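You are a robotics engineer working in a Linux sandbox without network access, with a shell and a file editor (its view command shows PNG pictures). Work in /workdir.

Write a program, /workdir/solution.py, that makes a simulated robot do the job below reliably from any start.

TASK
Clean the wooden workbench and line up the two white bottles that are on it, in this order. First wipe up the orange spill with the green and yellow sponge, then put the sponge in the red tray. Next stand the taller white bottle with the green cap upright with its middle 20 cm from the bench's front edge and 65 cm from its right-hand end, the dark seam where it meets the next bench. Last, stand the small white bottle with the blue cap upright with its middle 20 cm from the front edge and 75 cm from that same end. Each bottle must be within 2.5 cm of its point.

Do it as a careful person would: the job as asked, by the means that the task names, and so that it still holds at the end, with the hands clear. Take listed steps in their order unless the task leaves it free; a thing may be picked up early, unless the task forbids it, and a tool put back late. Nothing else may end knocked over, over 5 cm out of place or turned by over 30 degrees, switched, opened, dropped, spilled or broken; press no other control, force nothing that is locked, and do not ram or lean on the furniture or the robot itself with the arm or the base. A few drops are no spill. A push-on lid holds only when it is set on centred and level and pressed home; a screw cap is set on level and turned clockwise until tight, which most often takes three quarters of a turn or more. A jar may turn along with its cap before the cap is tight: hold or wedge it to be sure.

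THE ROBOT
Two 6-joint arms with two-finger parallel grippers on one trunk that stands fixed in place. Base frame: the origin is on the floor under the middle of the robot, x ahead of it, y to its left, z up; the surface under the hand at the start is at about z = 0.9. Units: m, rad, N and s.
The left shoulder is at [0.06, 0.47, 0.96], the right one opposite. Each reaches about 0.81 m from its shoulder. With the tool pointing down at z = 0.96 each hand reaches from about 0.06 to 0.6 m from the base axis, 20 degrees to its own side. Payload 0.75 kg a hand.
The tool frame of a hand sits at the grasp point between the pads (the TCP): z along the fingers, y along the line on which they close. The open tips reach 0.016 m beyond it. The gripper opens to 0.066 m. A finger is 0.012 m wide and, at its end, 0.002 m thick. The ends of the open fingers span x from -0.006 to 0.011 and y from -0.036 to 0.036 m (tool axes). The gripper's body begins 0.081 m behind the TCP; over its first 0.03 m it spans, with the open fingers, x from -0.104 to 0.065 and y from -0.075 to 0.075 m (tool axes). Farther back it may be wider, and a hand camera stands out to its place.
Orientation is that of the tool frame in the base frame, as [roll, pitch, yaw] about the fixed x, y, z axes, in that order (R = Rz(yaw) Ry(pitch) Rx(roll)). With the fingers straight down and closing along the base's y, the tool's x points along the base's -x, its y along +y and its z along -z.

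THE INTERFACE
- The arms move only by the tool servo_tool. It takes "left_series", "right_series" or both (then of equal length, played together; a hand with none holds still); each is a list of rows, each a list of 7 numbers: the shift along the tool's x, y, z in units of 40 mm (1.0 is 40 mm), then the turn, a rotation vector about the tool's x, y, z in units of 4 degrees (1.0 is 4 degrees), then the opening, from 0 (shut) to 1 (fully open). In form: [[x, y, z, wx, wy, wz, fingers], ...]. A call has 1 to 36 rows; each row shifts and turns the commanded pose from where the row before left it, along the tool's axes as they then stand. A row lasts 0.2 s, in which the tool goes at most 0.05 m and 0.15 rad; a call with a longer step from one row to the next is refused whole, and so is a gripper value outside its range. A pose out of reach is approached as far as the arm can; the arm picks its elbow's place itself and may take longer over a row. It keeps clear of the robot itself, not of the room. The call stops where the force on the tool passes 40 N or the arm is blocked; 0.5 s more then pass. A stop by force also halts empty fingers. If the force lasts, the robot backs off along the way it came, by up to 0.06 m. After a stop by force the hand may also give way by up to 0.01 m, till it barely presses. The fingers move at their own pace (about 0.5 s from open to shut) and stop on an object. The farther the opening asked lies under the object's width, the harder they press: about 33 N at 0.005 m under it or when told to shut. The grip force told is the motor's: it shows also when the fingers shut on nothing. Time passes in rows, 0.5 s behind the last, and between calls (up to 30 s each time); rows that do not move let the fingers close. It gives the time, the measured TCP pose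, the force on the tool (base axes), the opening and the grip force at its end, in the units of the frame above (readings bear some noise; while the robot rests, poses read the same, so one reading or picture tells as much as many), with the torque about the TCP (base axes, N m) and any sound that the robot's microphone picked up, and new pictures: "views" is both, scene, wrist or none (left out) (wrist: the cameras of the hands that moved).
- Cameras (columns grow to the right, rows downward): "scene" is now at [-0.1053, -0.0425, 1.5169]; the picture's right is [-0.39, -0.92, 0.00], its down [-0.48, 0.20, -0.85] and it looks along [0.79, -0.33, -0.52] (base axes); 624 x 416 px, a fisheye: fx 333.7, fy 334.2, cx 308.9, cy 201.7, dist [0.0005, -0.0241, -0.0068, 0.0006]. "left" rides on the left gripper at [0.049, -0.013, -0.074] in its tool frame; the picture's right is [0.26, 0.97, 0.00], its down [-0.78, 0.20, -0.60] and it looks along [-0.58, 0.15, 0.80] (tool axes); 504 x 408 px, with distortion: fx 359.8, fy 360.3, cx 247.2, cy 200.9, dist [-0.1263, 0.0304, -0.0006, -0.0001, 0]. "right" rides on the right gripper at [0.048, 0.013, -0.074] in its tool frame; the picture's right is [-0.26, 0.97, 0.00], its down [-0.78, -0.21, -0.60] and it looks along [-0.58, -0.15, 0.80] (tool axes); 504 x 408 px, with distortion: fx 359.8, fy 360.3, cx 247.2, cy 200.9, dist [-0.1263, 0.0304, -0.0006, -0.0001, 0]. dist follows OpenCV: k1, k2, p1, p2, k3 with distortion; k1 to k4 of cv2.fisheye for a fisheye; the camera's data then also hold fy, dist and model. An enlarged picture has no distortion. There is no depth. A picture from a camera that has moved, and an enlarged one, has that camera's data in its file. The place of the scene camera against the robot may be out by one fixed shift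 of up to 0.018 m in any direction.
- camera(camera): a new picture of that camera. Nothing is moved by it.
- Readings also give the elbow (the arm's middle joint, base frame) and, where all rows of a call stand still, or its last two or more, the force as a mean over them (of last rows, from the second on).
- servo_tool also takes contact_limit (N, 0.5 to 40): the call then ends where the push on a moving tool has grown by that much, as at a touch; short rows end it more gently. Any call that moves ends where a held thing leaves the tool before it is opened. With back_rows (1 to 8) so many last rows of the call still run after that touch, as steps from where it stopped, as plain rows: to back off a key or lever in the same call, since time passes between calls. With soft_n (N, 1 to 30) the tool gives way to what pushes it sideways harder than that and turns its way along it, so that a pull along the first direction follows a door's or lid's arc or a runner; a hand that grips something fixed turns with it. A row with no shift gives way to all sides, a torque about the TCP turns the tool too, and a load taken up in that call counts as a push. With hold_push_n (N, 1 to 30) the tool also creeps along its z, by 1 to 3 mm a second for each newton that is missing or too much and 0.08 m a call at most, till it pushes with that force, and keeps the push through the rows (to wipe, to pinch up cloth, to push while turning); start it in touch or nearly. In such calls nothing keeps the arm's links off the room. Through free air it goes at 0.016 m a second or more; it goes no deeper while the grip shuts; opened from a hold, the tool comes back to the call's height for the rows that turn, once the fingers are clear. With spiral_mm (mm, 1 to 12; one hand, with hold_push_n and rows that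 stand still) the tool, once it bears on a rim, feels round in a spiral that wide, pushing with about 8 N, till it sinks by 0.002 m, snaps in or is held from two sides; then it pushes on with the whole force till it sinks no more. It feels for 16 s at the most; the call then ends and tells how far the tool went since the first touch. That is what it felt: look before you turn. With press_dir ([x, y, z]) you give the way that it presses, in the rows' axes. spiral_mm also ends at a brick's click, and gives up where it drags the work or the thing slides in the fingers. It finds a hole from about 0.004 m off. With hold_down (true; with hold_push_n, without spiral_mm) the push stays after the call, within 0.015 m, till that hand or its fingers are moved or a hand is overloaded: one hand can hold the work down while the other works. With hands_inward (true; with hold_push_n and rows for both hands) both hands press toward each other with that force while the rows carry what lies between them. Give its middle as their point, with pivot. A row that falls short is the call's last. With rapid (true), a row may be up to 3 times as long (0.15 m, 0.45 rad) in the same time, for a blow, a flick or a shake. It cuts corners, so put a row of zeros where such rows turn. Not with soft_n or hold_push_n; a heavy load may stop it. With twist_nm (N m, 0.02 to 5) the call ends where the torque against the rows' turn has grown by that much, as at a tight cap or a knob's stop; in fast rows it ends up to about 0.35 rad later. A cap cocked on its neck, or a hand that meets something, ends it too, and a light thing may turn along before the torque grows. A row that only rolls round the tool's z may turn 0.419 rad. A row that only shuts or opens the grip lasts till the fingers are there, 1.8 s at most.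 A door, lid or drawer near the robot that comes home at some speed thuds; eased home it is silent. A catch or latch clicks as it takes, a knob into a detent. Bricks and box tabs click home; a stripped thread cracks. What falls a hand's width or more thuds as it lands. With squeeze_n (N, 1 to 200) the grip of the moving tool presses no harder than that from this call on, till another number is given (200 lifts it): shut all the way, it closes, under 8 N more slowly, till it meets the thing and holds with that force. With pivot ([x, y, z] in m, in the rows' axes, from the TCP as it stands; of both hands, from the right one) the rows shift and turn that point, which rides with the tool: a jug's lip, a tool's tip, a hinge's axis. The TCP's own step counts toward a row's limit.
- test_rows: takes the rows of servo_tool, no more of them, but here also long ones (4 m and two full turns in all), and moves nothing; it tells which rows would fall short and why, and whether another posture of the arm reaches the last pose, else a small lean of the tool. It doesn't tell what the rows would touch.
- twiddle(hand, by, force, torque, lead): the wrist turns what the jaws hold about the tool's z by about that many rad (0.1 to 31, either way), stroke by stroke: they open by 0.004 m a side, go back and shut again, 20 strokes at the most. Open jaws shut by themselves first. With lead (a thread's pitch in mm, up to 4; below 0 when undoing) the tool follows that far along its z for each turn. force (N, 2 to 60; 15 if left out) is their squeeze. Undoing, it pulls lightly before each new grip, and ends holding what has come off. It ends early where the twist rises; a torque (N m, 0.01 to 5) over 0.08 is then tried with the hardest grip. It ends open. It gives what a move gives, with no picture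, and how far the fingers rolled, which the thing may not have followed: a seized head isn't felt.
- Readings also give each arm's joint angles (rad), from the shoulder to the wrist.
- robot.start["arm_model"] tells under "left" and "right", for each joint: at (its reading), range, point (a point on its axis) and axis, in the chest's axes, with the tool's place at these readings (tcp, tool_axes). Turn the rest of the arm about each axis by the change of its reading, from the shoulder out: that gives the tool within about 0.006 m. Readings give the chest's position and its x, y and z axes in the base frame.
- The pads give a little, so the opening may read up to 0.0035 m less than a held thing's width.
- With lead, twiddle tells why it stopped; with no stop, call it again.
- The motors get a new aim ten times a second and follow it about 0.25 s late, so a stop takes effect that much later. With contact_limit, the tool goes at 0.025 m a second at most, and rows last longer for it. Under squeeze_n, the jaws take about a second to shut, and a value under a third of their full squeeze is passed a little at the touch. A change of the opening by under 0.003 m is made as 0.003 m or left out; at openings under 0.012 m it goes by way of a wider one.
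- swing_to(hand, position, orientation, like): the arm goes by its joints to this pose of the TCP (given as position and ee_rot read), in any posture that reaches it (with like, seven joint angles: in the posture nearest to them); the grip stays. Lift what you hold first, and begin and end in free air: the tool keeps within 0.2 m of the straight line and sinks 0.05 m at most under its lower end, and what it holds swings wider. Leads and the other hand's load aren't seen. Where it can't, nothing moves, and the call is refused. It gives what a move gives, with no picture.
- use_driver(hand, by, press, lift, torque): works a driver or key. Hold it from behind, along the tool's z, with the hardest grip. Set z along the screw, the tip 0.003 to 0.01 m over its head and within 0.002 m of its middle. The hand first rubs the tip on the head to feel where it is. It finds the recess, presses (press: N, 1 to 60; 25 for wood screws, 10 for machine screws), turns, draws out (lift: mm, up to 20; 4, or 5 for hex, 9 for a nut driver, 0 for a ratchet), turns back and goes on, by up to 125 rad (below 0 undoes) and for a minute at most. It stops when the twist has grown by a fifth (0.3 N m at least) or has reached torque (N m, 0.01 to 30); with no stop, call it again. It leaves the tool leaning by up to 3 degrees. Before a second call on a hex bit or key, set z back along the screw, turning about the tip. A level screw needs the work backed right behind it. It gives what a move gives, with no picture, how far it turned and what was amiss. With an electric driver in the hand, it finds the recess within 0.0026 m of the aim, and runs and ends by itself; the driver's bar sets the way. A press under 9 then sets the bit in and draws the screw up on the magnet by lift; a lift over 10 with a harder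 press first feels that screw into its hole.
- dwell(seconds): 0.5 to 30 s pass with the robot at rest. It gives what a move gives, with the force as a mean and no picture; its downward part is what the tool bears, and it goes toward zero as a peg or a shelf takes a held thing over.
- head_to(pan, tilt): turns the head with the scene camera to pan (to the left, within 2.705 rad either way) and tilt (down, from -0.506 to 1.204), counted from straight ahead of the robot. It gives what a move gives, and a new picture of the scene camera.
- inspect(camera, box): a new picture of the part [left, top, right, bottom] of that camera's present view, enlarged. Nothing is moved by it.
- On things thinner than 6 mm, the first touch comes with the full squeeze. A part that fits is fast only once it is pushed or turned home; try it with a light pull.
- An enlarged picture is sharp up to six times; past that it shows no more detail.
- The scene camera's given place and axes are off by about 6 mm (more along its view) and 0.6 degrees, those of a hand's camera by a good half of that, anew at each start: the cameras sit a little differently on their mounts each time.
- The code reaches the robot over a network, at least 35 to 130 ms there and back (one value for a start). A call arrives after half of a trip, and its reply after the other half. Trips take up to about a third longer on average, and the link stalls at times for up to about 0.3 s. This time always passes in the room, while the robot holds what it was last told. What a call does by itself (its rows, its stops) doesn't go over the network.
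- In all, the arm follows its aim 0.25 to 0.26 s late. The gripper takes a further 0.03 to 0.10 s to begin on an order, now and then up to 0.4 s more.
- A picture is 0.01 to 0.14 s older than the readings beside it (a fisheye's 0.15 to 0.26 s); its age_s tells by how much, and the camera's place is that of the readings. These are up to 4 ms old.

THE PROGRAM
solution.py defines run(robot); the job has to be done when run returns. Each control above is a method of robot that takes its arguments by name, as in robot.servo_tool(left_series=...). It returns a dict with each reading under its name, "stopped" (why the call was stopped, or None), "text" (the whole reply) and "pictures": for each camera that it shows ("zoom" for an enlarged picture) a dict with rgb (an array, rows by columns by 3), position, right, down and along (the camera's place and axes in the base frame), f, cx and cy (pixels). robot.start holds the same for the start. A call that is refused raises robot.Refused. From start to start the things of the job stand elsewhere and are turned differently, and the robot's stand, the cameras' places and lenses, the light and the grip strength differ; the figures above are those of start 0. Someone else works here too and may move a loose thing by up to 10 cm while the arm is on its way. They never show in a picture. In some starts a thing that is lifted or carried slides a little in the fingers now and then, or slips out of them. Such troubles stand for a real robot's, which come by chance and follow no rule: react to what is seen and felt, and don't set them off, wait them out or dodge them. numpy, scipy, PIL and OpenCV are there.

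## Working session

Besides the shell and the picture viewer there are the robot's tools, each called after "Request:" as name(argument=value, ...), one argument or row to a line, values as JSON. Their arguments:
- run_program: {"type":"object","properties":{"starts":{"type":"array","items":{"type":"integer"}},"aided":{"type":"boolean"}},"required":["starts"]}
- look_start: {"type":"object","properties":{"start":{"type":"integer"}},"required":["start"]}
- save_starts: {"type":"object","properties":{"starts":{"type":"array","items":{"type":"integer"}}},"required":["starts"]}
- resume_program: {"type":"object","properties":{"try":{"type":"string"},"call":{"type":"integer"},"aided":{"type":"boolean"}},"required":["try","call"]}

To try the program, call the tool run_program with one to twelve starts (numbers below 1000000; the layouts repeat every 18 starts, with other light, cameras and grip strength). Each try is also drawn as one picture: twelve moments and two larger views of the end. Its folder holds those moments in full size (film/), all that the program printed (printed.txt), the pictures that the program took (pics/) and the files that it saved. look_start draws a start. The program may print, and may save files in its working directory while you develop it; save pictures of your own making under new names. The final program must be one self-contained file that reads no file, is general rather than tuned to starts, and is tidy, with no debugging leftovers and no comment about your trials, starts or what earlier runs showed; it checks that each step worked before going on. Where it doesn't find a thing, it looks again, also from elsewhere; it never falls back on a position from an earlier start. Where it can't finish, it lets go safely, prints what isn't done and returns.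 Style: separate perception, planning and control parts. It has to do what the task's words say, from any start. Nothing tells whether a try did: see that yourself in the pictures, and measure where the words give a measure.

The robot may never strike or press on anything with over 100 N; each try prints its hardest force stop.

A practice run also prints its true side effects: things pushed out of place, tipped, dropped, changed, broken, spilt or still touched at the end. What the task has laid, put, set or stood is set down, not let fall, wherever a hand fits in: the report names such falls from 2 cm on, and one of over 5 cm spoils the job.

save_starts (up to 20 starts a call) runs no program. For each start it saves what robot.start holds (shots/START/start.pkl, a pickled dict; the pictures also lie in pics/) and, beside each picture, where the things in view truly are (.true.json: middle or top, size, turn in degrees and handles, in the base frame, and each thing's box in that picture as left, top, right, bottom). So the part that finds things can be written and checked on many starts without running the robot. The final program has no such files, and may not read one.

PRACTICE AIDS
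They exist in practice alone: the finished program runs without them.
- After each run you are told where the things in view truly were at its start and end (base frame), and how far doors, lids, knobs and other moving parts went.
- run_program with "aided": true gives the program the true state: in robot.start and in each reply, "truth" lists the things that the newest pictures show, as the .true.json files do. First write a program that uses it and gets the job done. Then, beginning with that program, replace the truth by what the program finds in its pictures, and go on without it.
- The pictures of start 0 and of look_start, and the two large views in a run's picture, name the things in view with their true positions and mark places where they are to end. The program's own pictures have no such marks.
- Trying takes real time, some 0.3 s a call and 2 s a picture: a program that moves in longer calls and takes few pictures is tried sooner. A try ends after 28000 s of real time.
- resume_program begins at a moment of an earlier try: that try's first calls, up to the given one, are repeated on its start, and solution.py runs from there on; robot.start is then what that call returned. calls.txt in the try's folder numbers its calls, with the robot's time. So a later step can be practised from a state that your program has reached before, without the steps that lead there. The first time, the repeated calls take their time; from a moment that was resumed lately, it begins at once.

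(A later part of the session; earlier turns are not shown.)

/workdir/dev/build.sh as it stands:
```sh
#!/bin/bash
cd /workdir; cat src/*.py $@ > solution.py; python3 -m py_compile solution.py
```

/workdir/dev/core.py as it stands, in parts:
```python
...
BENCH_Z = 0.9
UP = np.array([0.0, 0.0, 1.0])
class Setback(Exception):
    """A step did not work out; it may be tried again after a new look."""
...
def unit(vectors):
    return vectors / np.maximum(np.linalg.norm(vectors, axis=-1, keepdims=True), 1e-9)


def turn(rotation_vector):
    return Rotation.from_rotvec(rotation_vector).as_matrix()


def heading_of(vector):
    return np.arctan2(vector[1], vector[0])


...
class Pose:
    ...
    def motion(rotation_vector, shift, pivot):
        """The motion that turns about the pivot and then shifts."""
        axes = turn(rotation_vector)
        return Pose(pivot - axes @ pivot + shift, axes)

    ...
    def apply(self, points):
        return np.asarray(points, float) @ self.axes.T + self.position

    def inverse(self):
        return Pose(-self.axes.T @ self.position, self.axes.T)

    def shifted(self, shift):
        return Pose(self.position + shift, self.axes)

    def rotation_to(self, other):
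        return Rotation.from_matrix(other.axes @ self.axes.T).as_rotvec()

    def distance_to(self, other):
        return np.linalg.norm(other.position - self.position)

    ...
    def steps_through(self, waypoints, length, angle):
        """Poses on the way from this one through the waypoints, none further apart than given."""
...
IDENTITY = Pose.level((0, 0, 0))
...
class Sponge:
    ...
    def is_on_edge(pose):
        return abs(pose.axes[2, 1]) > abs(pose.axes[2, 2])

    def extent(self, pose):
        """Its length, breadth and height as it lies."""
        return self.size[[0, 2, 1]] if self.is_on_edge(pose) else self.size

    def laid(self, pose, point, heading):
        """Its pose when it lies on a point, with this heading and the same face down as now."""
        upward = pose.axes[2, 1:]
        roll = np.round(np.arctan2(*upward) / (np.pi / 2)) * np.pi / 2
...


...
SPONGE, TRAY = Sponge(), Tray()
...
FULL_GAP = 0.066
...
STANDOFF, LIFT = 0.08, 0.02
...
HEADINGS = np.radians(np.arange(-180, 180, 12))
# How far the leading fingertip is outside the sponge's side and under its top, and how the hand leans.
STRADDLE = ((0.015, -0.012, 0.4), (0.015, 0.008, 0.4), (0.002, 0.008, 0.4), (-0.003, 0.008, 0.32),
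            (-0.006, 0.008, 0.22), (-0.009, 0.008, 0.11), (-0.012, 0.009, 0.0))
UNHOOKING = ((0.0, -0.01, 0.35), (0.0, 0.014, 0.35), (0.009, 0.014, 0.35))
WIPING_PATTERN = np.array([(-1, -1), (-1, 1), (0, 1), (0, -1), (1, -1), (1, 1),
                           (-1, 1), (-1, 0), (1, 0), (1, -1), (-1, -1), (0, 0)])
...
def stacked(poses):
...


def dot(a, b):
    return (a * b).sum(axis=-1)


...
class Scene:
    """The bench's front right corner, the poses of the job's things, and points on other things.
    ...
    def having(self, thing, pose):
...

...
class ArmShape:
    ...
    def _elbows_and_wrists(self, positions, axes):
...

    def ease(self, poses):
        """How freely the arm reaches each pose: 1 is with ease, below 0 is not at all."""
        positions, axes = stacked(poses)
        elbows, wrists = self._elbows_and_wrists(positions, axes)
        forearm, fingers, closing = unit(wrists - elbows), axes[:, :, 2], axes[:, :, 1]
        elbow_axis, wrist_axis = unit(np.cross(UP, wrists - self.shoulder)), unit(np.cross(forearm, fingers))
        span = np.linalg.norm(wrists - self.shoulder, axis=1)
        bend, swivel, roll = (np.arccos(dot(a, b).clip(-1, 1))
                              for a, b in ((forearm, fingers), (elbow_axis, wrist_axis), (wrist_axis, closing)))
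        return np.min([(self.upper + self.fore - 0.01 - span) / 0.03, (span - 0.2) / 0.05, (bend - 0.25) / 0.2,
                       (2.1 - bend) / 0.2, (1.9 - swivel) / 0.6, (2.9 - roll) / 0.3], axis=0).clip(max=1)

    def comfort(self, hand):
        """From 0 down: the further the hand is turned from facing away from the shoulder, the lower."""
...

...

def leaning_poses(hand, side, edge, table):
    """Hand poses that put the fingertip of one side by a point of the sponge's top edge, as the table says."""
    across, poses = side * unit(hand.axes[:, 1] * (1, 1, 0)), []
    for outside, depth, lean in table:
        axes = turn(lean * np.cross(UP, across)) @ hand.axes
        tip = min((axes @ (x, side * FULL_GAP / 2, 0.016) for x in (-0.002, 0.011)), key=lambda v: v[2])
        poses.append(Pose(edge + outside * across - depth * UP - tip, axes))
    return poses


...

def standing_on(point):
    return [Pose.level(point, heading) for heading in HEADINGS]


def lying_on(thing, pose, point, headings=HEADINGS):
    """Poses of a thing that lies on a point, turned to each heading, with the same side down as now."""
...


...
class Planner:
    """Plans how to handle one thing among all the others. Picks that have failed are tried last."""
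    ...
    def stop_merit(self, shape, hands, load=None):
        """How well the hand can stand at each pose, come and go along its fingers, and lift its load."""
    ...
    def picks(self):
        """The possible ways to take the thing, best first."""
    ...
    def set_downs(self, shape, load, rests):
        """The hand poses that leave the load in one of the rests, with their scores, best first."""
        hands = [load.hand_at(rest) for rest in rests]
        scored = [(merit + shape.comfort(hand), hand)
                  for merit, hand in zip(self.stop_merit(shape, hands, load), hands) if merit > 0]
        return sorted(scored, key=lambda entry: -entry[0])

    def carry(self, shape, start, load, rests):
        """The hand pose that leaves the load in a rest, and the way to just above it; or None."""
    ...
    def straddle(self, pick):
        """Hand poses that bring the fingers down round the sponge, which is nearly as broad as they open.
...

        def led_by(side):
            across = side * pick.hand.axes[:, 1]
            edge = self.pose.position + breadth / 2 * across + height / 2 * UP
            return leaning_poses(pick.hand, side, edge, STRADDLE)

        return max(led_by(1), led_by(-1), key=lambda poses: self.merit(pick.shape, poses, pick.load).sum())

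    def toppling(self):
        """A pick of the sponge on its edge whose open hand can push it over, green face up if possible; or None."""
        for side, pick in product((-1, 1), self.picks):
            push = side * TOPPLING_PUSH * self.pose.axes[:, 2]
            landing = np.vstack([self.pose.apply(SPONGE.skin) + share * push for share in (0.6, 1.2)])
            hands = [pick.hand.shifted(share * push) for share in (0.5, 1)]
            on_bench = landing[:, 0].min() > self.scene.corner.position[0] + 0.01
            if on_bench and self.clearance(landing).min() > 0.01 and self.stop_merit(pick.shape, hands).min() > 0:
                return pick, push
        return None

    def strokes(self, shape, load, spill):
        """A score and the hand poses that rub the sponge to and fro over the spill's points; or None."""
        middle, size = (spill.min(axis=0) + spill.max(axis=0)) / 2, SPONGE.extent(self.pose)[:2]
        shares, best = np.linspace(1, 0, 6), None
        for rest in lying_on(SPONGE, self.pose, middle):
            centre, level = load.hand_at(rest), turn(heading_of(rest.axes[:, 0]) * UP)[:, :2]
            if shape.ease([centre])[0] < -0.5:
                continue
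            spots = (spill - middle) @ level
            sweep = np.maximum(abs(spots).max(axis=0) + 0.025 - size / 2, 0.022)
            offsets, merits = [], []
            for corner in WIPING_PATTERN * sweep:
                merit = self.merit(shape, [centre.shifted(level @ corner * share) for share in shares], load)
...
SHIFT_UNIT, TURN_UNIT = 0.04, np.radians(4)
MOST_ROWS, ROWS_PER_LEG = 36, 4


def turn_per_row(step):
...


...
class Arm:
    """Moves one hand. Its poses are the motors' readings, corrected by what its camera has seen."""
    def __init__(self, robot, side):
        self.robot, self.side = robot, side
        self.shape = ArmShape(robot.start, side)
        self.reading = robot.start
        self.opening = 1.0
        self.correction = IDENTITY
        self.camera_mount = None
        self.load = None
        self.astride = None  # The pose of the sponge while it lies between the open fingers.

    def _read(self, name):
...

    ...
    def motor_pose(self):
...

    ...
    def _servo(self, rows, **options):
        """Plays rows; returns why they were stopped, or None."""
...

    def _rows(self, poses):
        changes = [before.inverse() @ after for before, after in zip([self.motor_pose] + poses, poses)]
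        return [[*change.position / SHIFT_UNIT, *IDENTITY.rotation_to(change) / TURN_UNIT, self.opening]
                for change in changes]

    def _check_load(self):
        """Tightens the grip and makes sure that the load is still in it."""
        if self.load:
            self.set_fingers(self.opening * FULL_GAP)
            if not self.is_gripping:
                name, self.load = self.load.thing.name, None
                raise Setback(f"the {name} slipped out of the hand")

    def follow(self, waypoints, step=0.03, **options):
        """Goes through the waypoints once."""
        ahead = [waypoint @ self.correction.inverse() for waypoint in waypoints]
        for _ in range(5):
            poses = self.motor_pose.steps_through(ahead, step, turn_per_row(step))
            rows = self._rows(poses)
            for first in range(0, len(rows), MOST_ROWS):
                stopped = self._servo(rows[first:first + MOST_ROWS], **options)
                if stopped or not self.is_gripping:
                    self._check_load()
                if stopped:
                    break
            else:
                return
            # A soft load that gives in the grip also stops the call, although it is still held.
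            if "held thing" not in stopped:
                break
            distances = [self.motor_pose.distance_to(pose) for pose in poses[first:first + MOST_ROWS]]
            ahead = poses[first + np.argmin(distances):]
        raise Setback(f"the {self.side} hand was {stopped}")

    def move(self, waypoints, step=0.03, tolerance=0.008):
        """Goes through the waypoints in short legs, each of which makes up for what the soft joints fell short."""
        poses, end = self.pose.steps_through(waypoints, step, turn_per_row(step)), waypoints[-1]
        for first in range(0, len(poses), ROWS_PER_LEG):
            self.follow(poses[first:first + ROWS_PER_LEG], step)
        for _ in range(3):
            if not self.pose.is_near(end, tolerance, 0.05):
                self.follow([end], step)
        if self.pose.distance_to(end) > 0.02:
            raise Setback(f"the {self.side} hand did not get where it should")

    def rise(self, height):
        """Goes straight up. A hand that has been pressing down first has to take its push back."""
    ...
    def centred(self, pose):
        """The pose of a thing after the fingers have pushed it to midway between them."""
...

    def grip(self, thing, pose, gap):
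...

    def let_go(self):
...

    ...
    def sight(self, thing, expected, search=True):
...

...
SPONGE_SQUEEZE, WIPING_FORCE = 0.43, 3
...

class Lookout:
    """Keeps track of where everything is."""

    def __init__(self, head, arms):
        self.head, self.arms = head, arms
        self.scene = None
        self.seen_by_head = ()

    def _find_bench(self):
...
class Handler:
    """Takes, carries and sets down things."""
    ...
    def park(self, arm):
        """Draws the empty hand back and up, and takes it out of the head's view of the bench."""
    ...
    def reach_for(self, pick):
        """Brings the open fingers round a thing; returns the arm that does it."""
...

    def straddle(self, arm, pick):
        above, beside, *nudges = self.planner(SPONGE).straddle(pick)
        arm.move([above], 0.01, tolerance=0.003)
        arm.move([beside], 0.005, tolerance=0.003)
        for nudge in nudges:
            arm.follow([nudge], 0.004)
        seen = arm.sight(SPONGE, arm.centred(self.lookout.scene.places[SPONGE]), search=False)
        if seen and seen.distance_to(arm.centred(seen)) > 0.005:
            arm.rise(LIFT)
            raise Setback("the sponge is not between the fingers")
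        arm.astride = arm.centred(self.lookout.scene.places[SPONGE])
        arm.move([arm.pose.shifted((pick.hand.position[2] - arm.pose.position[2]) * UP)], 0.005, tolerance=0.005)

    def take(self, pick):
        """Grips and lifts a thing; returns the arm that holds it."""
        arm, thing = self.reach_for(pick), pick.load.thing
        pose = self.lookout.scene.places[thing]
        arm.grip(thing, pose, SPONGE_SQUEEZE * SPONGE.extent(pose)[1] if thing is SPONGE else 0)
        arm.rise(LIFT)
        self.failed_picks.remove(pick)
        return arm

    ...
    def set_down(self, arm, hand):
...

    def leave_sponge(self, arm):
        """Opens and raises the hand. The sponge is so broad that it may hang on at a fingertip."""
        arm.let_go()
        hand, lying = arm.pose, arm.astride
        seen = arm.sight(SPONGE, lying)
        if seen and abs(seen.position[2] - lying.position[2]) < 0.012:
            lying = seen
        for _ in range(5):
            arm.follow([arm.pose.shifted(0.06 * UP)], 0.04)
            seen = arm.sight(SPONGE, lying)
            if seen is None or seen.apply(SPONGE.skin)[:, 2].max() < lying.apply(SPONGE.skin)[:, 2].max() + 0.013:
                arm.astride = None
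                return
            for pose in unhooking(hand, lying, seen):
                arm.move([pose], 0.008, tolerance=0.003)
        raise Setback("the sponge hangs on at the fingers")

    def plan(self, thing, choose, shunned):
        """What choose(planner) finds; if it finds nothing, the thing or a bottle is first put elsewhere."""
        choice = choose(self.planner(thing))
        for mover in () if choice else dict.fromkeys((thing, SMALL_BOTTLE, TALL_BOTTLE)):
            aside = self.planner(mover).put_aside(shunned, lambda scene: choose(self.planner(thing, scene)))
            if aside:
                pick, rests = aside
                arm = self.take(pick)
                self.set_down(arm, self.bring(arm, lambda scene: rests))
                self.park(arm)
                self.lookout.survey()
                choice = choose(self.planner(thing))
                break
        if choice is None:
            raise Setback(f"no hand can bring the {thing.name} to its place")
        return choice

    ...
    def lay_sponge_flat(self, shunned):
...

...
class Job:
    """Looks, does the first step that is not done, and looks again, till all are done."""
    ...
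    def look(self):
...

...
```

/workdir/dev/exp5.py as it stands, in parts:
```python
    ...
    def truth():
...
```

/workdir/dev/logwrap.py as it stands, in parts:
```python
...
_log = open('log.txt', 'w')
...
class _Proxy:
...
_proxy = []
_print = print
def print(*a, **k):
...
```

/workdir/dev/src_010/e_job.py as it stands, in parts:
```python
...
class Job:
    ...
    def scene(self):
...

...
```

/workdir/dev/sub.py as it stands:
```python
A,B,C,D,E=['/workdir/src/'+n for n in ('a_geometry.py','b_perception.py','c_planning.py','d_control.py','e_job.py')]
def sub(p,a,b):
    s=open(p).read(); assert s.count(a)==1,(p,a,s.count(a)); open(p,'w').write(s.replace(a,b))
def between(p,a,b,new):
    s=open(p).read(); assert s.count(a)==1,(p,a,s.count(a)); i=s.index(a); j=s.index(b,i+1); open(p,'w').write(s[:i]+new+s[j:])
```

```bash
cd /workdir; cp -r src dev/src_027; cat > dev/e1.py <<'E'
from sub import *
# --- planning
sub(C,'''STRADDLE = ((0.015, -0.012, 0.4), (0.015, 0.008, 0.4), (0.002, 0.008, 0.4), (-0.003, 0.008, 0.32),
            (-0.006, 0.008, 0.22), (-0.009, 0.008, 0.11), (-0.012, 0.009, 0.0))
UNHOOKING = ((0.0, -0.01, 0.35), (0.0, 0.014, 0.35), (0.009, 0.014, 0.35))
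''','''STRADDLE = ((0.015, -0.012, 0.4), (0.015, 0.006, 0.4), (0.008, 0.007, 0.4), (0.001, 0.007, 0.4),
            (-0.003, 0.008, 0.32), (-0.006, 0.008, 0.22), (-0.009, 0.009, 0.11), (-0.012, 0.011, 0.0))
''')
between(C,'def leaning_poses(','def standing_on(','''def fingertip(hand, side):
    """The lower corner of one open finger's end."""
    return min(hand.apply([(x, side * FULL_GAP / 2, 0.016) for x in (-0.002, 0.011)]), key=lambda corner: corner[2])


def leant(hand, lean):
    """The hand, leant about its grasp point so that the finger on its +y side dips."""
    return replace(hand, axes=turn(lean * unit(np.cross(UP, hand.axes[:, 1]))) @ hand.axes)


def over_sponge(hand, lying, height):
    """The hand, raised or lowered till its lower fingertip is so high above the sponge's top."""
    top = lying.position[2] + SPONGE.extent(lying)[2] / 2
    return hand.shifted((top + height - min(fingertip(hand, side)[2] for side in (-1, 1))) * UP)


''')
sub(C,'''    def ease(self, poses):''','''    def joint_angles(self, poses):
        """For each pose the angles of the three joints that place the wrist: swing, shoulder and elbow."""
        elbows, wrists = self._elbows_and_wrists(*stacked(poses))
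        outward = unit((wrists - self.shoulder) * (1, 1, 0))
        upper, fore = (np.arctan2(link[:, 2], dot(link, outward)) for link in (elbows - self.shoulder, wrists - elbows))
        return np.transpose([heading_of(outward.T), upper, fore - upper])

    def slack(self, pose):
        """How far at least friction keeps these joints behind their orders; it grows with the arm's leverage."""
        _, (wrist,) = self._elbows_and_wrists(*stacked([pose]))
        return np.array([0.0025, 0.0045 + 0.028 * np.linalg.norm((wrist - self.shoulder)[:2]), 0.007])

    def turned(self, pose, angles):
        """The hand's pose after these joints have turned on by the angles."""
        (elbow,), (wrist,) = self._elbows_and_wrists(*stacked([pose]))
        (swing, shoulder, bend), hinge = angles, unit(np.cross(wrist - self.shoulder, UP))
        return (Pose.motion(swing * UP, 0, self.shoulder) @ Pose.motion(shoulder * hinge, 0, self.shoulder)
                @ Pose.motion(bend * hinge, 0, elbow) @ pose)

    def ease(self, poses):''')
sub(C,'''        scored = [(merit + shape.comfort(hand), hand)
                  for merit, hand in zip(self.stop_merit(shape, hands, load), hands) if merit > 0]
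''','''        scored = []
        for merit, hand, rest in zip(self.stop_merit(shape, hands, load), hands, rests):
            if merit > 0:
                hemmed_in = load.thing is SPONGE and not self.way_off_sponge(shape, hand, rest)
                scored.append((merit + shape.comfort(hand) - 0.8 * hemmed_in, hand))
''')
between(C,'''        def led_by(side):''','''    def toppling(''','''        def led_by(side):
            across, poses = side * pick.hand.axes[:, 1], []
            for outside, depth, lean in STRADDLE:
                hand = leant(pick.hand, side * lean)
                point = self.pose.position + (breadth / 2 + outside) * across + (height / 2 - depth) * UP
                poses.append(hand.shifted(point - fingertip(hand, side)))
            return poses

        return max(led_by(1), led_by(-1), key=lambda poses: self.merit(pick.shape, poses, pick.load).sum())

    def way_off_sponge(self, shape, hand, lying):
        """Hand poses that slide the open fingers off an end of the sponge and raise them; or None.

        Fingers that are drawn straight up tend to catch under the green layer.
        """
        hand, along = over_sponge(hand, lying, -0.023), unit(np.cross(hand.axes[:, 1], UP))
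        to_middle = lying.position - (fingertip(hand, 1) + fingertip(hand, -1)) / 2
        for direction in sorted((along, -along), key=lambda direction: -direction @ hand.axes[:, 2]):
            end = hand.shifted((to_middle @ direction + SPONGE.size[0] / 2 + 0.012) * direction)
            way = [end, over_sponge(end, lying, 0.015)]
            if self.merit(shape, way).min() > 0.1:
                return way
        return None

    def rocking(self, shape, hand):
        """Hand poses that lean it to either side, as far as there is room."""
        leans = [[leant(hand, side * lean) for lean in (0.3, 0.2, 0.1)] for side in (-1, 1)]
        return [poses[np.argmax(np.append(self.merit(shape, poses[:-1]), 1) > 0)] for poses in leans]

''')
# --- control
sub(D,'''MOST_ROWS, ROWS_PER_LEG = 36, 4
''','''ROW_LENGTH, ROW_TURN = 0.048, 0.145
STEPS_PER_CALL, STEPS_PER_LEG = 16, 4
''')
sub(D,'''        self.opening = 1.0
''','''        self.opening = 1.0
        self.lead = np.zeros(3)  # How far the orders are ahead of the three inner joints, within their slack.
''')
between(D,'    def _rows(self, poses):','    def _check_load(','''    def _play(self, poses, **options):
        """Goes through poses of the motors in one call; returns why it was stopped, or None.

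        A joint that reverses stands still till its order has crossed the slack, so that is added to the order.
        """
        poses, pace = [self.motor_pose] + poses, 3 if options.get("rapid") else 1
        angles, orders = self.shape.joint_angles(poses), []
        for pose, change in zip(poses, np.diff(angles, axis=0, prepend=angles[:1])):
            slack = self.shape.slack(pose)
            self.lead = np.clip(self.lead + 8 * change, -slack, slack)
            orders.append(self.shape.turned(pose, self.lead))
        orders[1:] = orders[0].steps_through(orders[1:], pace * ROW_LENGTH, pace * ROW_TURN)
        changes = [before.inverse() @ after for before, after in zip(orders, orders[1:])]
        stopped = self._servo([[*change.position / SHIFT_UNIT, *IDENTITY.rotation_to(change) / TURN_UNIT, self.opening]
                               for change in changes], **options)
        self.lead += angles[-1] - self.shape.joint_angles([self.motor_pose])[0]
        return stopped

''')
between(D,'    def follow(self,','    def move(self,','''    def follow(self, waypoints, step=0.03, **options):
        """Goes through the waypoints once."""
        ahead, hitches = [waypoint @ self.correction.inverse() for waypoint in waypoints], 0
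        while ahead:
            poses = self.motor_pose.steps_through(ahead, step, turn_per_row(step))
            leg, ahead = poses[:STEPS_PER_CALL], poses[STEPS_PER_CALL:]
            stopped = self._play(leg, **options)
            if stopped or not self.is_gripping:
                self._check_load()
            if stopped:
                # A soft load that gives in the grip also stops the call, although it is still held.
                hitches += 1
                if "held thing" not in stopped or hitches > 5:
                    raise Setback(f"the {self.side} hand was {stopped}")
                ahead = poses[np.argmin([self.motor_pose.distance_to(pose) for pose in leg]):]

''')
sub(D,'''        for first in range(0, len(poses), ROWS_PER_LEG):
            self.follow(poses[first:first + ROWS_PER_LEG], step)''','''        for first in range(0, len(poses), STEPS_PER_LEG):
            self.follow(poses[first:first + STEPS_PER_LEG], step)''')
# --- job
between(E,'    def straddle(self, arm, pick):','    def take(self','''    def straddle(self, arm, pick):
        lying = self.lookout.scene.places[SPONGE]
        above, beside, *nudges = self.planner(SPONGE).straddle(pick)
        arm.move([above], 0.01, tolerance=0.003)
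        arm.move([beside], 0.005, tolerance=0.003)
        arm.astride = lying
        for nudge in nudges:
            arm.follow([nudge], 0.004)
        arm.astride = arm.centred(lying)
        arm.move([arm.pose.shifted((pick.hand.position[2] - arm.pose.position[2]) * UP)], 0.005, tolerance=0.005)
        seen = arm.sight(SPONGE, arm.astride, search=False)
        if not seen or seen.distance_to(arm.centred(seen)) > 0.007 or abs(seen.axes[2, 1]) > 0.17:
            raise Setback("the sponge does not lie flat between the fingers")

''')
between(E,'    def leave_sponge(self, arm):','    def plan(self','''    def leave_sponge(self, arm):
        """Opens the hand and takes it off the sponge, which is so broad that it may hang on at a fingertip."""
        arm.let_go()
        planner, hand, lying = self.planner(SPONGE), arm.pose, arm.astride
        way, above = planner.way_off_sponge(arm.shape, hand, lying), over_sponge(hand, lying, 0.026)
        if way:
            arm.move(way[:1], 0.006, tolerance=0.005)
            arm.follow(way[1:] + [above], 0.02)
        else:
            arm.follow([above], 0.1, rapid=True)
        seen = arm.sight(SPONGE, lying)
        for height in (0.012, 0.012, -0.006, -0.006):
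            if lies_like(seen, lying):
                break
            arm.move(planner.rocking(arm.shape, over_sponge(hand, lying, height)) + [above], 0.012, tolerance=0.005)
            seen = arm.sight(SPONGE, lying)
        if seen and not lies_like(seen, lying):
            raise Setback("the sponge hangs on at the fingers")
        arm.astride = None

''')
sub(E,'''class Lookout:''','''def lies_like(seen, lying):
    """Whether the sponge has been seen, and no higher than it would lie."""
    return seen and seen.apply(SPONGE.skin)[:, 2].max() < lying.apply(SPONGE.skin)[:, 2].max() + 0.013


class Lookout:''')
E
cd dev; python3 e1.py; cd ..; dev/build.sh; cat dev/t9.py
```

```text
from load import *
def scene_of(s):
    st=pickle.load(open(f'shots/{s}/start.pkl','rb')); T={}
    for f in glob.glob(f'shots/{s}/pics/*.true.json'): T.update(truthd(json.load(open(f))['things']))
    top=T['tyre bench top']['top']; corner=Pose.level((top[0]-0.148,top[1]-0.75,0.9))
    P={b:Pose.level((*T[NAMES[b.name]]['centre'][:2],0.9)) for b in BOTTLES}
    P[TRAY]=Pose.level((*T['red tray']['centre'][:2],0.9),np.radians(T['red tray']['yaw']))
    c=np.array(T['sponge']['corners'])[:,:2]; e=max([c[1]-c[0],c[2]-c[1]],key=np.linalg.norm)
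    P[SPONGE]=Pose.level(T['sponge']['centre'],heading_of(e))
    g=bench_grid((-0.035,-0.045),(0.035,0.045),0.004).reshape(-1,3); g=g[(g[:,0]/0.035)**2+(g[:,1]/0.045)**2<1]
    return st,Scene(corner,P,np.zeros((0,3))),g+[*corner.apply((0.183,0.702,0))[:2],0]
def desc(shape,h):
    z=h.axes[:,2]; return f"{shape.side[0]} az{np.degrees(heading_of(np.cross(h.axes[:,1],UP))):.0f}({np.degrees(heading_of(h.position-shape.shoulder)):.0f}) t{np.degrees(np.arccos(-z[2])):.0f}"
def wd(way,h): return f"up{way[-3].position[2]-h.position[2]:.2f}/{way[-2].position[2]-h.position[2]:.2f}{'S' if len(way)==4 else ''}"
if __name__=='__main__':
  for s in range(18):
    try: st,scene,spill=scene_of(s)
    except KeyError as e: print(s,'missing',e); continue
    shapes=[ArmShape(st,side) for side in ('left','right')]; t=time.time(); out=[]
    P=Planner(scene,shapes,SPONGE); k=P.wiping_pick(spill); sh=k.shape; sc,strokes=P.strokes(sh,k.load,spill)
    w0=Planner(scene,shapes).route(sh,sh.park,backed(k.hand,STANDOFF)); w1=P.route(sh,k.hand.shifted(LIFT*UP),strokes[0].shifted(LIFT*UP),k.load)
    c=P.carry(sh,strokes[-1].shifted(LIFT*UP),k.load,scene.rests_in_tray())
    out.append(f"{desc(sh,k.hand)} {wd(w0,k.hand)} wipe {wd(w1,k.hand)} {sc:.1f} tray "+(f"{wd(c[1],c[0])} m{P.stop_merit(sh,[c[0]],k.load)[0]:.2f}" if c else 'NONE'))
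    scene=scene.having(SPONGE,scene.places[TRAY].shifted(0.019*UP))
    for b,dy in zip(BOTTLES,(0.65,0.75)):
        goal=scene.corner.apply((0.2,dy,0)); rests=standing_on(goal); P=Planner(scene,shapes,b); k=P.transfer(rests)
        if k is None: out.append('NONE'); continue
        sh,h=k.shape,k.hand; c=P.carry(sh,h.shifted(LIFT*UP),k.load,rests)
        out.append(f"{desc(sh,h)} m{P.stop_merit(sh,[h])[0]:.1f} > m{P.stop_merit(sh,[c[0]],k.load)[0]:.1f} {wd(c[1],h)}")
        scene=scene.having(b,Pose.level(goal))
    print(s,' | '.join(out),f'{time.time()-t:.1f}s')
```

```bash
cd /workdir/dev; python3 - <<'E'
from sub import *
sub(C,'''lying.position - (fingertip(hand, 1) + fingertip(hand, -1)) / 2''','''lying.position - hand.apply((0.004, 0, 0.016))''')
sub(C,'''SPONGE.size[0] / 2 + 0.012) * direction)''','''SPONGE.size[0] / 2 + 0.018) * direction)''')
sub('t9.py','Scene(corner,P,np.zeros((0,3)))','Scene(corner,P,np.zeros((0,3)),np.zeros((0,3)))')
sub('t9.py','''m{P.stop_merit(sh,[c[0]],k.load)[0]:.2f}" if c''','''m{P.stop_merit(sh,[c[0]],k.load)[0]:.2f} off {bool(P.way_off_sponge(sh,c[0],c[0]@k.load.hold))}" if c''')
E
cd ..; python3 dev/t9.py
```

```text
0 r az68(47) t25 up0.15/0.07 wipe up0.02/0.02 0.8 tray up0.11/0.11S m0.33 off True | r az48(52) t45 m1.0 > m1.0 up0.02/0.02 | l az-36(-57) t45 m1.0 > m1.0 up0.02/0.02 5.7s
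1 r az82(68) t30 up0.15/0.07 wipe up0.02/0.02 0.8 tray up0.11/0.11 m0.30 off True | l az-48(-29) t35 m1.0 > m1.0 up0.02/0.02 | l az-24(-36) t35 m1.0 > m1.0 up0.02/0.02 2.4s
2 r az96(44) t20 up0.15/0.08 wipe up0.02/0.02 0.8 tray up0.11/0.11 m0.37 off True | l az-60(-38) t45 m1.0 > m1.0 up0.02/0.02 | l az-36(-47) t35 m1.0 > m1.0 up0.02/0.02 1.9s
3 r az26(56) t25 up0.15/0.07 wipe up0.02/0.02 1.0 tray up0.11/0.11 m0.33 off True | l az-120(-37) t45 m0.7 > m1.0 up0.02/0.02 | l az-36(-43) t35 m0.9 > m1.0 up0.02/0.02 3.2s
4 r az94(44) t25 up0.15/0.07 wipe up0.02/0.02 1.0 tray up0.11/0.11 m0.33 off True | l az-120(-43) t45 m0.5 > m1.0 up0.02/0.02 | l az-48(-49) t35 m1.0 > m1.0 up0.02/0.02 5.5s
5 r az19(37) t20 up0.15/0.08 wipe up0.02/0.02 1.0 tray up0.11/0.11 m0.37 off True | l az-48(-39) t45 m1.0 > m0.8 up0.02/0.02 | l az-84(-55) t45 m1.0 > m1.0 up0.05/0.05 3.8s
6 r az94(54) t25 up0.15/0.07 wipe up0.02/0.02 1.0 tray up0.11/0.11 m0.33 off True | l az-60(-40) t52 m1.0 > m1.0 up0.02/0.02 | l az-60(-56) t35 m1.0 > m1.0 up0.02/0.02 3.0s
7 r az104(52) t25 up0.15/0.07 wipe up0.02/0.02 1.0 tray up0.11/0.11 m0.33 off True | r az60(57) t45 m1.0 > m1.0 up0.02/0.02 | l az-48(-56) t35 m1.0 > m1.0 up0.02/0.02 3.8s
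8 r az52(52) t30 up0.15/0.07 wipe up0.02/0.02 0.8 tray up0.11/0.11 m0.30 off True | l az-96(-35) t45 m1.0 > m1.0 up0.02/0.02 | l az-36(-40) t35 m1.0 > m1.0 up0.02/0.02 3.4s
9 r az100(43) t25 up0.15/0.07 wipe up0.02/0.02 1.0 tray up0.11/0.11 m0.33 off True | l az-12(-35) t45 m0.4 > m0.8 up0.02/0.02 | l az-36(-37) t35 m1.0 > m1.0 up0.02/0.02 2.5s
10 r az82(43) t20 up0.15/0.08 wipe up0.02/0.02 1.0 tray up0.11/0.11 m0.37 off True | l az-60(-42) t45 m1.0 > m1.0 up0.02/0.02 | l az-36(-57) t45 m1.0 > m1.0 up0.02/0.02 3.0s
11 r az37(53) t25 up0.15/0.07 wipe up0.02/0.02 1.0 tray up0.11/0.11S m0.33 off True | l az-60(-44) t45 m0.9 > m1.0 up0.02/0.02 | l az-60(-54) t35 m1.0 > m1.0 up0.02/0.02 3.9s
12 r az34(56) t25 up0.15/0.07 wipe up0.02/0.02 1.0 tray up0.11/0.11 m0.33 off True | r az48(54) t45 m1.0 > m1.0 up0.02/0.02 | l az-60(-58) t35 m1.0 > m1.0 up0.02/0.02 5.6s
13 r az41(59) t25 up0.15/0.07 wipe up0.02/0.02 1.0 tray up0.11/0.11 m0.33 off True | l az-12(-35) t45 m1.0 > m1.0 up0.02/0.02 | l az-24(-52) t45 m1.0 > m1.0 up0.02/0.02 3.1s
14 r az145(58) t25 up0.15/0.07 wipe up0.02/0.02 1.0 tray up0.11/0.11 m0.33 off True | l az-60(-42) t45 m1.0 > m1.0 up0.02/0.02 | l az-48(-57) t35 m1.0 > m1.0 up0.02/0.02 5.3s
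15 r az8(42) t25 up0.15/0.07 wipe up0.02/0.02 0.9 tray up0.11/0.11S m0.33 off True | l az-96(-40) t45 m1.0 > m1.0 up0.02/0.02 | l az-48(-45) t35 m1.0 > m1.0 up0.02/0.02 7.1s
16 r az-32(44) t25 up0.15/0.07 wipe up0.02/0.02 0.9 tray up0.11/0.11 m0.33 off True | r az72(52) t45 m1.0 > m1.0 up0.02/0.02 | l az-48(-52) t35 m1.0 > m1.0 up0.02/0.02 5.7s
17 r az90(32) t25 up0.15/0.07 wipe up0.02/0.02 1.0 tray up0.11/0.11 m0.33 off True | r az48(52) t45 m1.0 > m1.0 up0.02/0.02 | l az-36(-59) t45 m1.0 > m1.0 up0.02/0.02 6.4s
```

```bash
cd /workdir; cat > dev/exp10.py <<'E'


def run(robot):
    """Entry and release statistics."""
    px=_Proxy(robot); _proxy.append(px)
    job=Job(px); h=job.handler; lk=h.lookout; rng=np.random.default_rng(int(robot.start['left_position'][1]*1e5)%1000+SEED)
    out=open('trials.txt','w'); G=dict(base=0.9,seen=None,kind='D',tips=[],pre='',err=[],ev=None)
    lk.notice_moves=lambda: False
    def tr():
        t=px.truth['sponge']; return np.array(t['centre']), t['top_z']
    def st():
        c,top=tr(); return round((c[2]-G['base']-0.016)*1000),round((top-c[2]-0.016)*1000)
    def state(): return '%d/%d'%st()
    pl_=Arm._play
    def play(self,poses,**o):
        if G['kind']=='A' and o.get('rapid'):
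            o={}; poses=self.motor_pose.steps_through(poses,0.02,0.1)
        r=pl_(self,poses,**o); G['tips'].append(st()[1]); G['err'].append(round((self.motor_pose.position-poses[-1].position)[2]*1000)); return r
    Arm._play=play
    sg=Arm.sight
    def sight(self,thing,e,search=True):
        s=sg(self,thing,e,search); G['seen']=s
        if G['ev'] is not None: G['ev'].append(state()+(':N' if s is None else ':ok' if lies_like(s,e) else ':H'))
        return s
    Arm.sight=sight
    sd=Handler.straddle
    def straddle(self,arm,pick):
        G['tips']=[]; G['err']=[]
        try: sd(self,arm,pick)
        finally:
            s=G['seen']; G['pre']=f"tip{max(G['tips'][:-1],default=0)},{G['tips'][-1]} ez{min(G['err'][-9:])},{max(G['err'][-9:])} r"+(str(round(np.degrees(np.arcsin(s.axes[2,1])))) if s else 'N')
    Handler.straddle=straddle
    wo=Planner.way_off_sponge
    lv=Handler.leave_sponge
    def leave(self,arm):
        n=px.n; c0=tr()[0]; G['ev']=[]; depth=arm.astride.position[2]+0.016-arm.pose.apply((0.004,0,0.016))[2]
        if G['kind']!='D': Planner.way_off_sponge=lambda *a: None
        try: lv(self,arm)
        finally:
            Planner.way_off_sponge=wo
            print(n,arm.side[0],G['pre'],G['kind'],f'd{round(depth*1000)}',*G['ev'],'CAUGHT'*(len(G['ev'])>1),'mv',round(np.linalg.norm((tr()[0]-c0)[:2])*1000),file=out); out.flush(); G['pre']='-'; G['ev']=None; G['kind']='D'
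    Handler.leave_sponge=leave
    need=True; home=None; bad=0
    for i in range(CYCLES):
        try:
            if px.n>CALLS or bad>3: break
            if need: job.look(); need=False
            pl=h.planner(SPONGE); sc=lk.scene; pose=sc.places[SPONGE]
            if SPONGE.is_on_edge(pose):
                need=True; print('toppling'); h.lay_sponge_flat(job.kept_free); continue
            if not pl.picks: _print('no picks'); break
            pick=pl.picks[0]
            for a in h.arms.values():
                if a.shape is not pick.shape: h.park(a)
            arm=h.reach_for(pick); arm.grip(SPONGE,pose,SPONGE_SQUEEZE*0.065); f0=arm._read('grip_force'); arm.rise(LIFT); h.failed_picks.clear()
            G['pre']+=f" f{f0:.0f}>{arm._read('grip_force'):.0f} {state()}"
            if home is None: home=np.array([sc.corner.position[0]+0.13,sc.corner.position[1]+0.6,BENCH_Z])
            rests=lying_on(SPONGE,pose,home+rng.normal(0,0.008,3)*(1,1,0),HEADINGS[rng.integers(4)::4]+rng.random()*0.2)
            plan=h.planner(SPONGE).carry(arm.shape,arm.pose,arm.load,rests)
            if plan is None: plan=(arm.pose.shifted(-0.018*UP),[arm.pose])
            arm.move(plan[1],0.02); G['kind']=KINDS[i%len(KINDS)]
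            h.set_down(arm,plan[0]); s2=G['seen']; bad=0
            c=tr()[0]
            if s2 is None or c[2]-G['base']>0.019: need=True; continue
            lk.scene=lk.scene.having(SPONGE,SPONGE.laid(s2,np.array([c[0],c[1],G['base']]),heading_of(s2.axes[:,0])))
            arm.correction=IDENTITY
        except (Setback,StopIteration) as e:
            print('Setback',i,str(e)[:50]); need=True; bad+=1
            if 'not found' in str(e): break
    _log.close(); _pickle.dump(_sights, open('sights.pkl', 'wb'))
SEED,CYCLES,CALLS=0,60,400
KINDS='DAB'
E
dev/build.sh dev/logwrap.py dev/exp10.py
```

```text
(no output)
```

Request:
run_program(
  starts=[1,19,4,17],
  aided=true,
)

```text
start 1: the program ran to its end; ended at 463 s after 420 calls; force stops 0; side effects: none; picture: runs/029_start1/film.png
truly, at the start (base frame, m): sponge middle [0.261, 0.021, 0.916]; red tray middle [0.45, -0.18, 0.922], turned 90.0 degrees; tyre sealant bottle middle [0.428, 0.266, 0.965], turned -68.0 degrees; tyre bench top top [0.368, 0.12, 0.9], turned -90.0 degrees; thread lock bottle middle [0.323, 0.281, 0.945], turned -138.0 degrees; tube patch middle [0.3, -0.22, 0.901], turned 90.0 degrees; tube patch middle [0.32, -0.26, 0.901], turned 90.0 degrees; tube patch middle [0.3, -0.3, 0.901], turned 90.0 degrees; air hose middle [0.637, 0.143, 0.912]; rubber mallet middle [0.545, 0.42, 0.929], turned 90.0 degrees; half-filled inner tube middle [0.4, -0.48, 0.915], turned 130.0 degrees
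truly, at the end (base frame, m): sponge middle [0.351, -0.032, 0.916]; red tray middle [0.454, -0.19, 0.922], turned 92.0 degrees; tyre sealant bottle middle [0.428, 0.266, 0.965], turned -68.0 degrees; tyre bench top top [0.368, 0.12, 0.9], turned -90.0 degrees; thread lock bottle middle [0.323, 0.281, 0.945], turned -138.0 degrees; tube patch middle [0.3, -0.22, 0.901], turned 90.0 degrees; tube patch middle [0.32, -0.26, 0.901], turned 90.0 degrees; tube patch middle [0.3, -0.3, 0.901], turned 90.0 degrees; air hose middle [0.637, 0.143, 0.912]; air chuck middle [0.71, 0.015, 0.957], turned -90.0 degrees; rubber mallet middle [0.545, 0.42, 0.929], turned 90.0 degrees; scooter wheel middle [0.37, 0.72, 0.925], turned -70.0 degrees; small tyre middle [0.452, -0.102, 0.61], turned 115.0 degrees; small tyre middle [0.451, -0.105, 0.56], turned 161.0 degrees; tyre inflator vent button middle [0.78, 0.095, 0.991], slid to -0.0 (shut 0.0, open 0.003)
truly, parts that move: patch press power switch turns from 0 (shut) to 50 (open) degrees: -0 at the start, -0 to -0 on the way, -0 at the end; patch press start button slides from 0 (shut) to 3 (open) mm: -0 at the start, -0 to -0 on the way, -0 at the end; tyre inflator vent button slides from 0 (shut) to 3 (open) mm: -0 at the start, -0 to -0 on the way, -0 at the end; tyre inflator fill button slides from 0 (shut) to 3 (open) mm: -0 at the start, -0 to -0 on the way, -0 at the end

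start 19: the program ran to its end; ended at 453 s after 413 calls; force stops 0; side effects: none; picture: runs/029_start19/film.png
truly, at the start (base frame, m): sponge middle [0.261, 0.021, 0.916]; red tray middle [0.45, -0.18, 0.922], turned 90.0 degrees; tyre sealant bottle middle [0.428, 0.266, 0.965], turned -68.0 degrees; tyre bench top top [0.368, 0.12, 0.9], turned -90.0 degrees; thread lock bottle middle [0.323, 0.281, 0.945], turned -138.0 degrees; tube patch middle [0.3, -0.22, 0.901], turned 90.0 degrees; tube patch middle [0.32, -0.26, 0.901], turned 90.0 degrees; tube patch middle [0.3, -0.3, 0.901], turned 90.0 degrees; air hose middle [0.637, 0.143, 0.912]; rubber mallet middle [0.545, 0.42, 0.929], turned 90.0 degrees; air chuck middle [0.71, 0.015, 0.957], turned -90.0 degrees
truly, at the end (base frame, m): sponge middle [0.338, -0.035, 0.916]; red tray middle [0.462, -0.193, 0.922], turned 89.0 degrees; tyre sealant bottle middle [0.428, 0.266, 0.965], turned -68.0 degrees; tyre bench top top [0.368, 0.12, 0.9], turned -90.0 degrees; thread lock bottle middle [0.323, 0.281, 0.945], turned -138.0 degrees; tube patch middle [0.3, -0.22, 0.901], turned 90.0 degrees; tube patch middle [0.32, -0.26, 0.901], turned 90.0 degrees; tube patch middle [0.3, -0.3, 0.901], turned 90.0 degrees; air hose middle [0.637, 0.143, 0.912]; rubber mallet middle [0.545, 0.42, 0.929], turned 90.0 degrees; scooter wheel middle [0.37, 0.72, 0.925], turned -70.0 degrees; air chuck middle [0.71, 0.015, 0.957], turned -90.0 degrees; small tyre middle [0.452, -0.102, 0.61], turned 115.0 degrees; small tyre middle [0.451, -0.105, 0.56], turned 161.0 degrees
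truly, parts that move: patch press start button slides from 0 (shut) to 3 (open) mm: -0 at the start, -0 to -0 on the way, -0 at the end; patch press power switch turns from 0 (shut) to 50 (open) degrees: -0 at the start, -0 to -0 on the way, -0 at the end; tyre inflator vent button slides from 0 (shut) to 3 (open) mm: -0 at the start, -0 to -0 on the way, -0 at the end; tyre inflator fill button slides from 0 (shut) to 3 (open) mm: -0 at the start, -0 to -0 on the way, -0 at the end
toppling

start 4: the program ran to its end; ended at 462 s after 408 calls; force stops 0; side effects: none; picture: runs/029_start4/film.png
truly, at the start (base frame, m): sponge middle [0.324, -0.212, 0.916]; red tray middle [0.468, -0.333, 0.922], turned 180.0 degrees; tyre sealant bottle middle [0.426, 0.131, 0.965], turned -106.0 degrees; tyre bench top top [0.368, 0.02, 0.9], turned -90.0 degrees; thread lock bottle middle [0.365, 0.122, 0.945], turned -98.0 degrees; tube patch middle [0.3, -0.32, 0.901], turned 90.0 degrees; tube patch middle [0.32, -0.36, 0.901], turned 90.0 degrees; tube patch middle [0.3, -0.4, 0.901], turned 90.0 degrees; air hose middle [0.637, 0.043, 0.912]; half-filled inner tube middle [0.4, -0.58, 0.915], turned 130.0 degrees; air chuck middle [0.71, -0.085, 0.957], turned -90.0 degrees
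truly, at the end (base frame, m): sponge middle [0.344, -0.129, 0.916]; red tray middle [0.468, -0.333, 0.922], turned 180.0 degrees; tyre sealant bottle middle [0.426, 0.131, 0.965], turned -106.0 degrees; tyre bench top top [0.368, 0.02, 0.9], turned -90.0 degrees; thread lock bottle middle [0.365, 0.122, 0.945], turned -98.0 degrees; tube patch middle [0.3, -0.32, 0.901], turned 90.0 degrees; tube patch middle [0.32, -0.36, 0.901], turned 90.0 degrees; tube patch middle [0.3, -0.4, 0.901], turned 90.0 degrees; scooter wheel middle [0.37, 0.62, 0.925], turned -70.0 degrees; air hose middle [0.637, 0.043, 0.912]; rubber mallet middle [0.545, 0.32, 0.929], turned 90.0 degrees; air chuck middle [0.71, -0.085, 0.957], turned -90.0 degrees; small tyre middle [0.452, -0.202, 0.61], turned 115.0 degrees; small tyre middle [0.451, -0.205, 0.56], turned 161.0 degrees
truly, parts that move: patch press start button slides from 0 (shut) to 3 (open) mm: -0 at the start, -0 to -0 on the way, -0 at the end; patch press power switch turns from 0 (shut) to 50 (open) degrees: -0 at the start, -0 to -0 on the way, -0 at the end; tyre inflator vent button slides from 0 (shut) to 3 (open) mm: -0 at the start, -0 to -0 on the way, -0 at the end; tyre inflator fill button slides from 0 (shut) to 3 (open) mm: -0 at the start, -0 to -0 on the way, -0 at the end

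start 17: the program ran to its end; ended at 244 s after 214 calls; force stops 0; side effects: none; picture: runs/029_start17/film.png
truly, at the start (base frame, m): sponge middle [0.363, -0.283, 0.916]; red tray middle [0.504, -0.294, 0.922], turned 101.0 degrees; tyre sealant bottle middle [0.473, 0.062, 0.965], turned 25.0 degrees; tyre bench top top [0.418, -0.03, 0.9], turned -90.0 degrees; thread lock bottle middle [0.287, 0.089, 0.945], turned 155.0 degrees; tube patch middle [0.35, -0.37, 0.901], turned 90.0 degrees; tube patch middle [0.37, -0.41, 0.901], turned 90.0 degrees; tube patch middle [0.35, -0.45, 0.901], turned 90.0 degrees; half-filled inner tube middle [0.45, -0.63, 0.915], turned 130.0 degrees
truly, at the end (base frame, m): sponge middle [0.406, -0.194, 0.916]; red tray middle [0.513, -0.31, 0.922], turned 105.0 degrees; tyre sealant bottle middle [0.473, 0.062, 0.965], turned 25.0 degrees; tyre bench top top [0.418, -0.03, 0.9], turned -90.0 degrees; thread lock bottle middle [0.287, 0.089, 0.945], turned 155.0 degrees; tube patch middle [0.35, -0.37, 0.901], turned 90.0 degrees; tube patch middle [0.37, -0.41, 0.901], turned 90.0 degrees; tube patch middle [0.35, -0.45, 0.901], turned 90.0 degrees; scooter wheel middle [0.42, 0.57, 0.925], turned -70.0 degrees; air hose middle [0.687, -0.007, 0.912]; air chuck middle [0.76, -0.135, 0.957], turned -90.0 degrees; small tyre middle [0.502, -0.252, 0.61], turned 115.0 degrees; rubber mallet middle [0.595, 0.27, 0.929], turned 90.0 degrees; small tyre middle [0.501, -0.255, 0.56], turned 161.0 degrees; half-filled inner tube middle [0.45, -0.63, 0.915], turned 130.0 degrees; tyre inflator vent button middle [0.83, -0.055, 0.991], slid to -0.0 (shut 0.0, open 0.003)
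truly, parts that move: patch press start button slides from 0 (shut) to 3 (open) mm: -0 at the start, -0 to -0 on the way, -0 at the end; patch press power switch turns from 0 (shut) to 50 (open) degrees: -0 at the start, -0 to -0 on the way, -0 at the end; tyre inflator vent button slides from 0 (shut) to 3 (open) mm: -0 at the start, -0 to -0 on the way, -0 at the end; tyre inflator fill button slides from 0 (shut) to 3 (open) mm: -0 at the start, -0 to -0 on the way, -0 at the end; tyre inflator pressure dial turns from 0 (shut) to 120 (open) degrees: -0 at the start, -0 to -0 on the way, -0 at the end
no picks
```

```bash
cd /workdir; for s in 1 19 4 17; do echo == $s; cat runs/029_start$s/trials.txt; grep "##" runs/029_start$s/log.txt; done
```

```text
== 1
40 r tip0,0 ez-2,1 r0 f12>11 17/2 D d19 0/0:ok  mv 3
72 r tip6,0 ez-3,9 r2 f12>11 18/2 A d24 0/0:ok  mv 1
99 r tip8,0 ez-7,6 r0 f12>12 15/1 B d24 18/8:H 0/0:ok CAUGHT mv 8
131 r tip1,0 ez-4,4 r0 f11>10 13/4 D d18 0/0:ok  mv 11
161 r tip0,0 ez-3,3 r0 f12>10 16/4 A d19 0/0:ok  mv 1
189 r tip0,0 ez-3,3 r0 f11>10 14/2 B d19 16/8:H 0/0:ok CAUGHT mv 4
220 r tip0,0 ez-5,4 r0 f11>9 10/4 D d15 0/0:ok  mv 3
248 r tip2,0 ez-7,1 r0 f11>11 12/2 A d21 0/0:ok  mv 1
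275 r tip2,0 ez-3,4 r0 f12>10 15/3 B d20 0/0:ok  mv 2
301 r tip1,0 ez-3,1 r0 f11>11 15/1 D d20 0/0:ok  mv 2
331 r tip0,0 ez-3,5 r0 f12>10 11/3 A d14 11/10:H 0/0:ok CAUGHT mv 3
363 r tip6,0 ez-6,2 r0 f12>11 11/2 B d20 0/0:ok  mv 3
388 r tip1,0 ez-5,2 r-1 f12>11 13/2 D d19 0/0:ok  mv 1
417 r tip1,0 ez-4,3 r0 f11>10 13/3 A d18 0/0:ok  mv 1
== 19
39 r tip0,0 ez-2,2 r0 f11>11 12/2 D d20 0/0:ok  mv 1
68 r tip2,0 ez-7,4 r0 f12>10 13/2 A d17 0/0:ok  mv 1
92 r tip1,0 ez-3,3 r0 f11>10 12/2 B d15 0/0:ok  mv 2
121 r tip5,10 ez-3,4 r6 f12>8 13/16 D d18 17/16:N 17/16:N 17/16:N 17/16:N 17/16:N CAUGHT mv 13
208 r tip0,0 ez-2,2 r0 f12>10 14/2 B d17 0/0:ok  mv 1
235 r tip2,0 ez-5,3 r0 f11>9 12/4 D d20 0/0:ok  mv 4
267 r tip6,0 ez-2,3 r0 f11>10 17/2 A d19 10/11:H 0/0:ok CAUGHT mv 20
301 r tip0,5 ez-7,9 r0 f11>9 15/11 B d18 0/0:ok  mv 1
328 r tip0,0 ez-2,2 r0 f11>10 14/2 D d18 0/0:ok  mv 1
356 r tip1,0 ez-7,2 r4 f10>10 12/3 A d16 0/0:ok  mv 16
381 r tip0,0 ez-3,3 r6 f11>10 12/2 B d20 0/0:ok  mv 1
407 r tip1,0 ez-5,3 r1 f11>10 12/3 D d20 0/0:ok  mv 1
## toppling
== 4
35 r tip0,0 ez-2,0 r0 f11>10 14/2 D d22 0/0:ok  mv 2
62 r tip0,0 ez-3,0 r0 f12>10 13/1 A d22 0/0:ok  mv 1
86 r tip0,0 ez-1,0 r0 f11>10 14/2 B d21 0/0:ok  mv 8
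111 r tip0,0 ez-2,0 r-1 f11>11 14/1 D d22 0/0:ok  mv 1
139 r tip0,0 ez-2,2 r0 f11>10 15/2 A d21 18/10:H 0/0:ok CAUGHT mv 1
169 r tip0,0 ez-2,1 r0 f11>10 16/1 B d21 20/8:H 0/0:ok CAUGHT mv 3
200 r tip0,0 ez-2,1 r-1 f11>11 13/3 D d22 0/0:ok  mv 1
228 r tip0,0 ez-1,1 r0 f12>10 15/2 A d21 0/0:ok  mv 1
252 r tip0,0 ez-3,2 r0 f12>10 14/2 B d19 0/0:ok  mv 2
277 r tip0,0 ez-3,1 r0 f11>11 15/1 D d20 0/0:ok  mv 1
306 r tip0,0 ez-4,5 r4 f12>9 11/3 A d14 0/0:ok  mv 13
330 r tip0,0 ez-2,1 r0 f11>11 14/2 B d21 0/0:ok  mv 0
354 r tip0,0 ez-2,1 r0 f11>10 15/2 D d20 0/0:ok  mv 0
381 r tip0,0 ez-2,1 r0 f11>11 15/2 A d22 0/0:ok  mv 1
405 r tip0,0 ez-3,1 r0 f12>11 14/2 B d20 0/0:ok  mv 1
== 17
37 r tip0,0 ez-3,2 r0 f11>11 14/2 D d21 0/0:H 0/0:ok CAUGHT mv 67
72 r tip0,0 ez-3,3 r0 f11>11 15/1 A d17 0/0:ok  mv 1
99 r tip0,2 ez-7,5 r-1 f10>8 14/8 B d16 0/0:ok  mv 1
126 r tip0,0 ez-2,2 r0 f11>11 15/2 D d21 0/0:ok  mv 9
155 r tip0,0 ez-3,3 r0 f12>11 12/3 A d16 0/0:ok  mv 0
183 r tip0,0 ez-4,2 r0 f12>11 15/2 B d19 0/0:ok  mv 1
208 r tip0,0 ez-2,1 r0 f11>11 13/1 D d18 0/0:ok  mv 1
```

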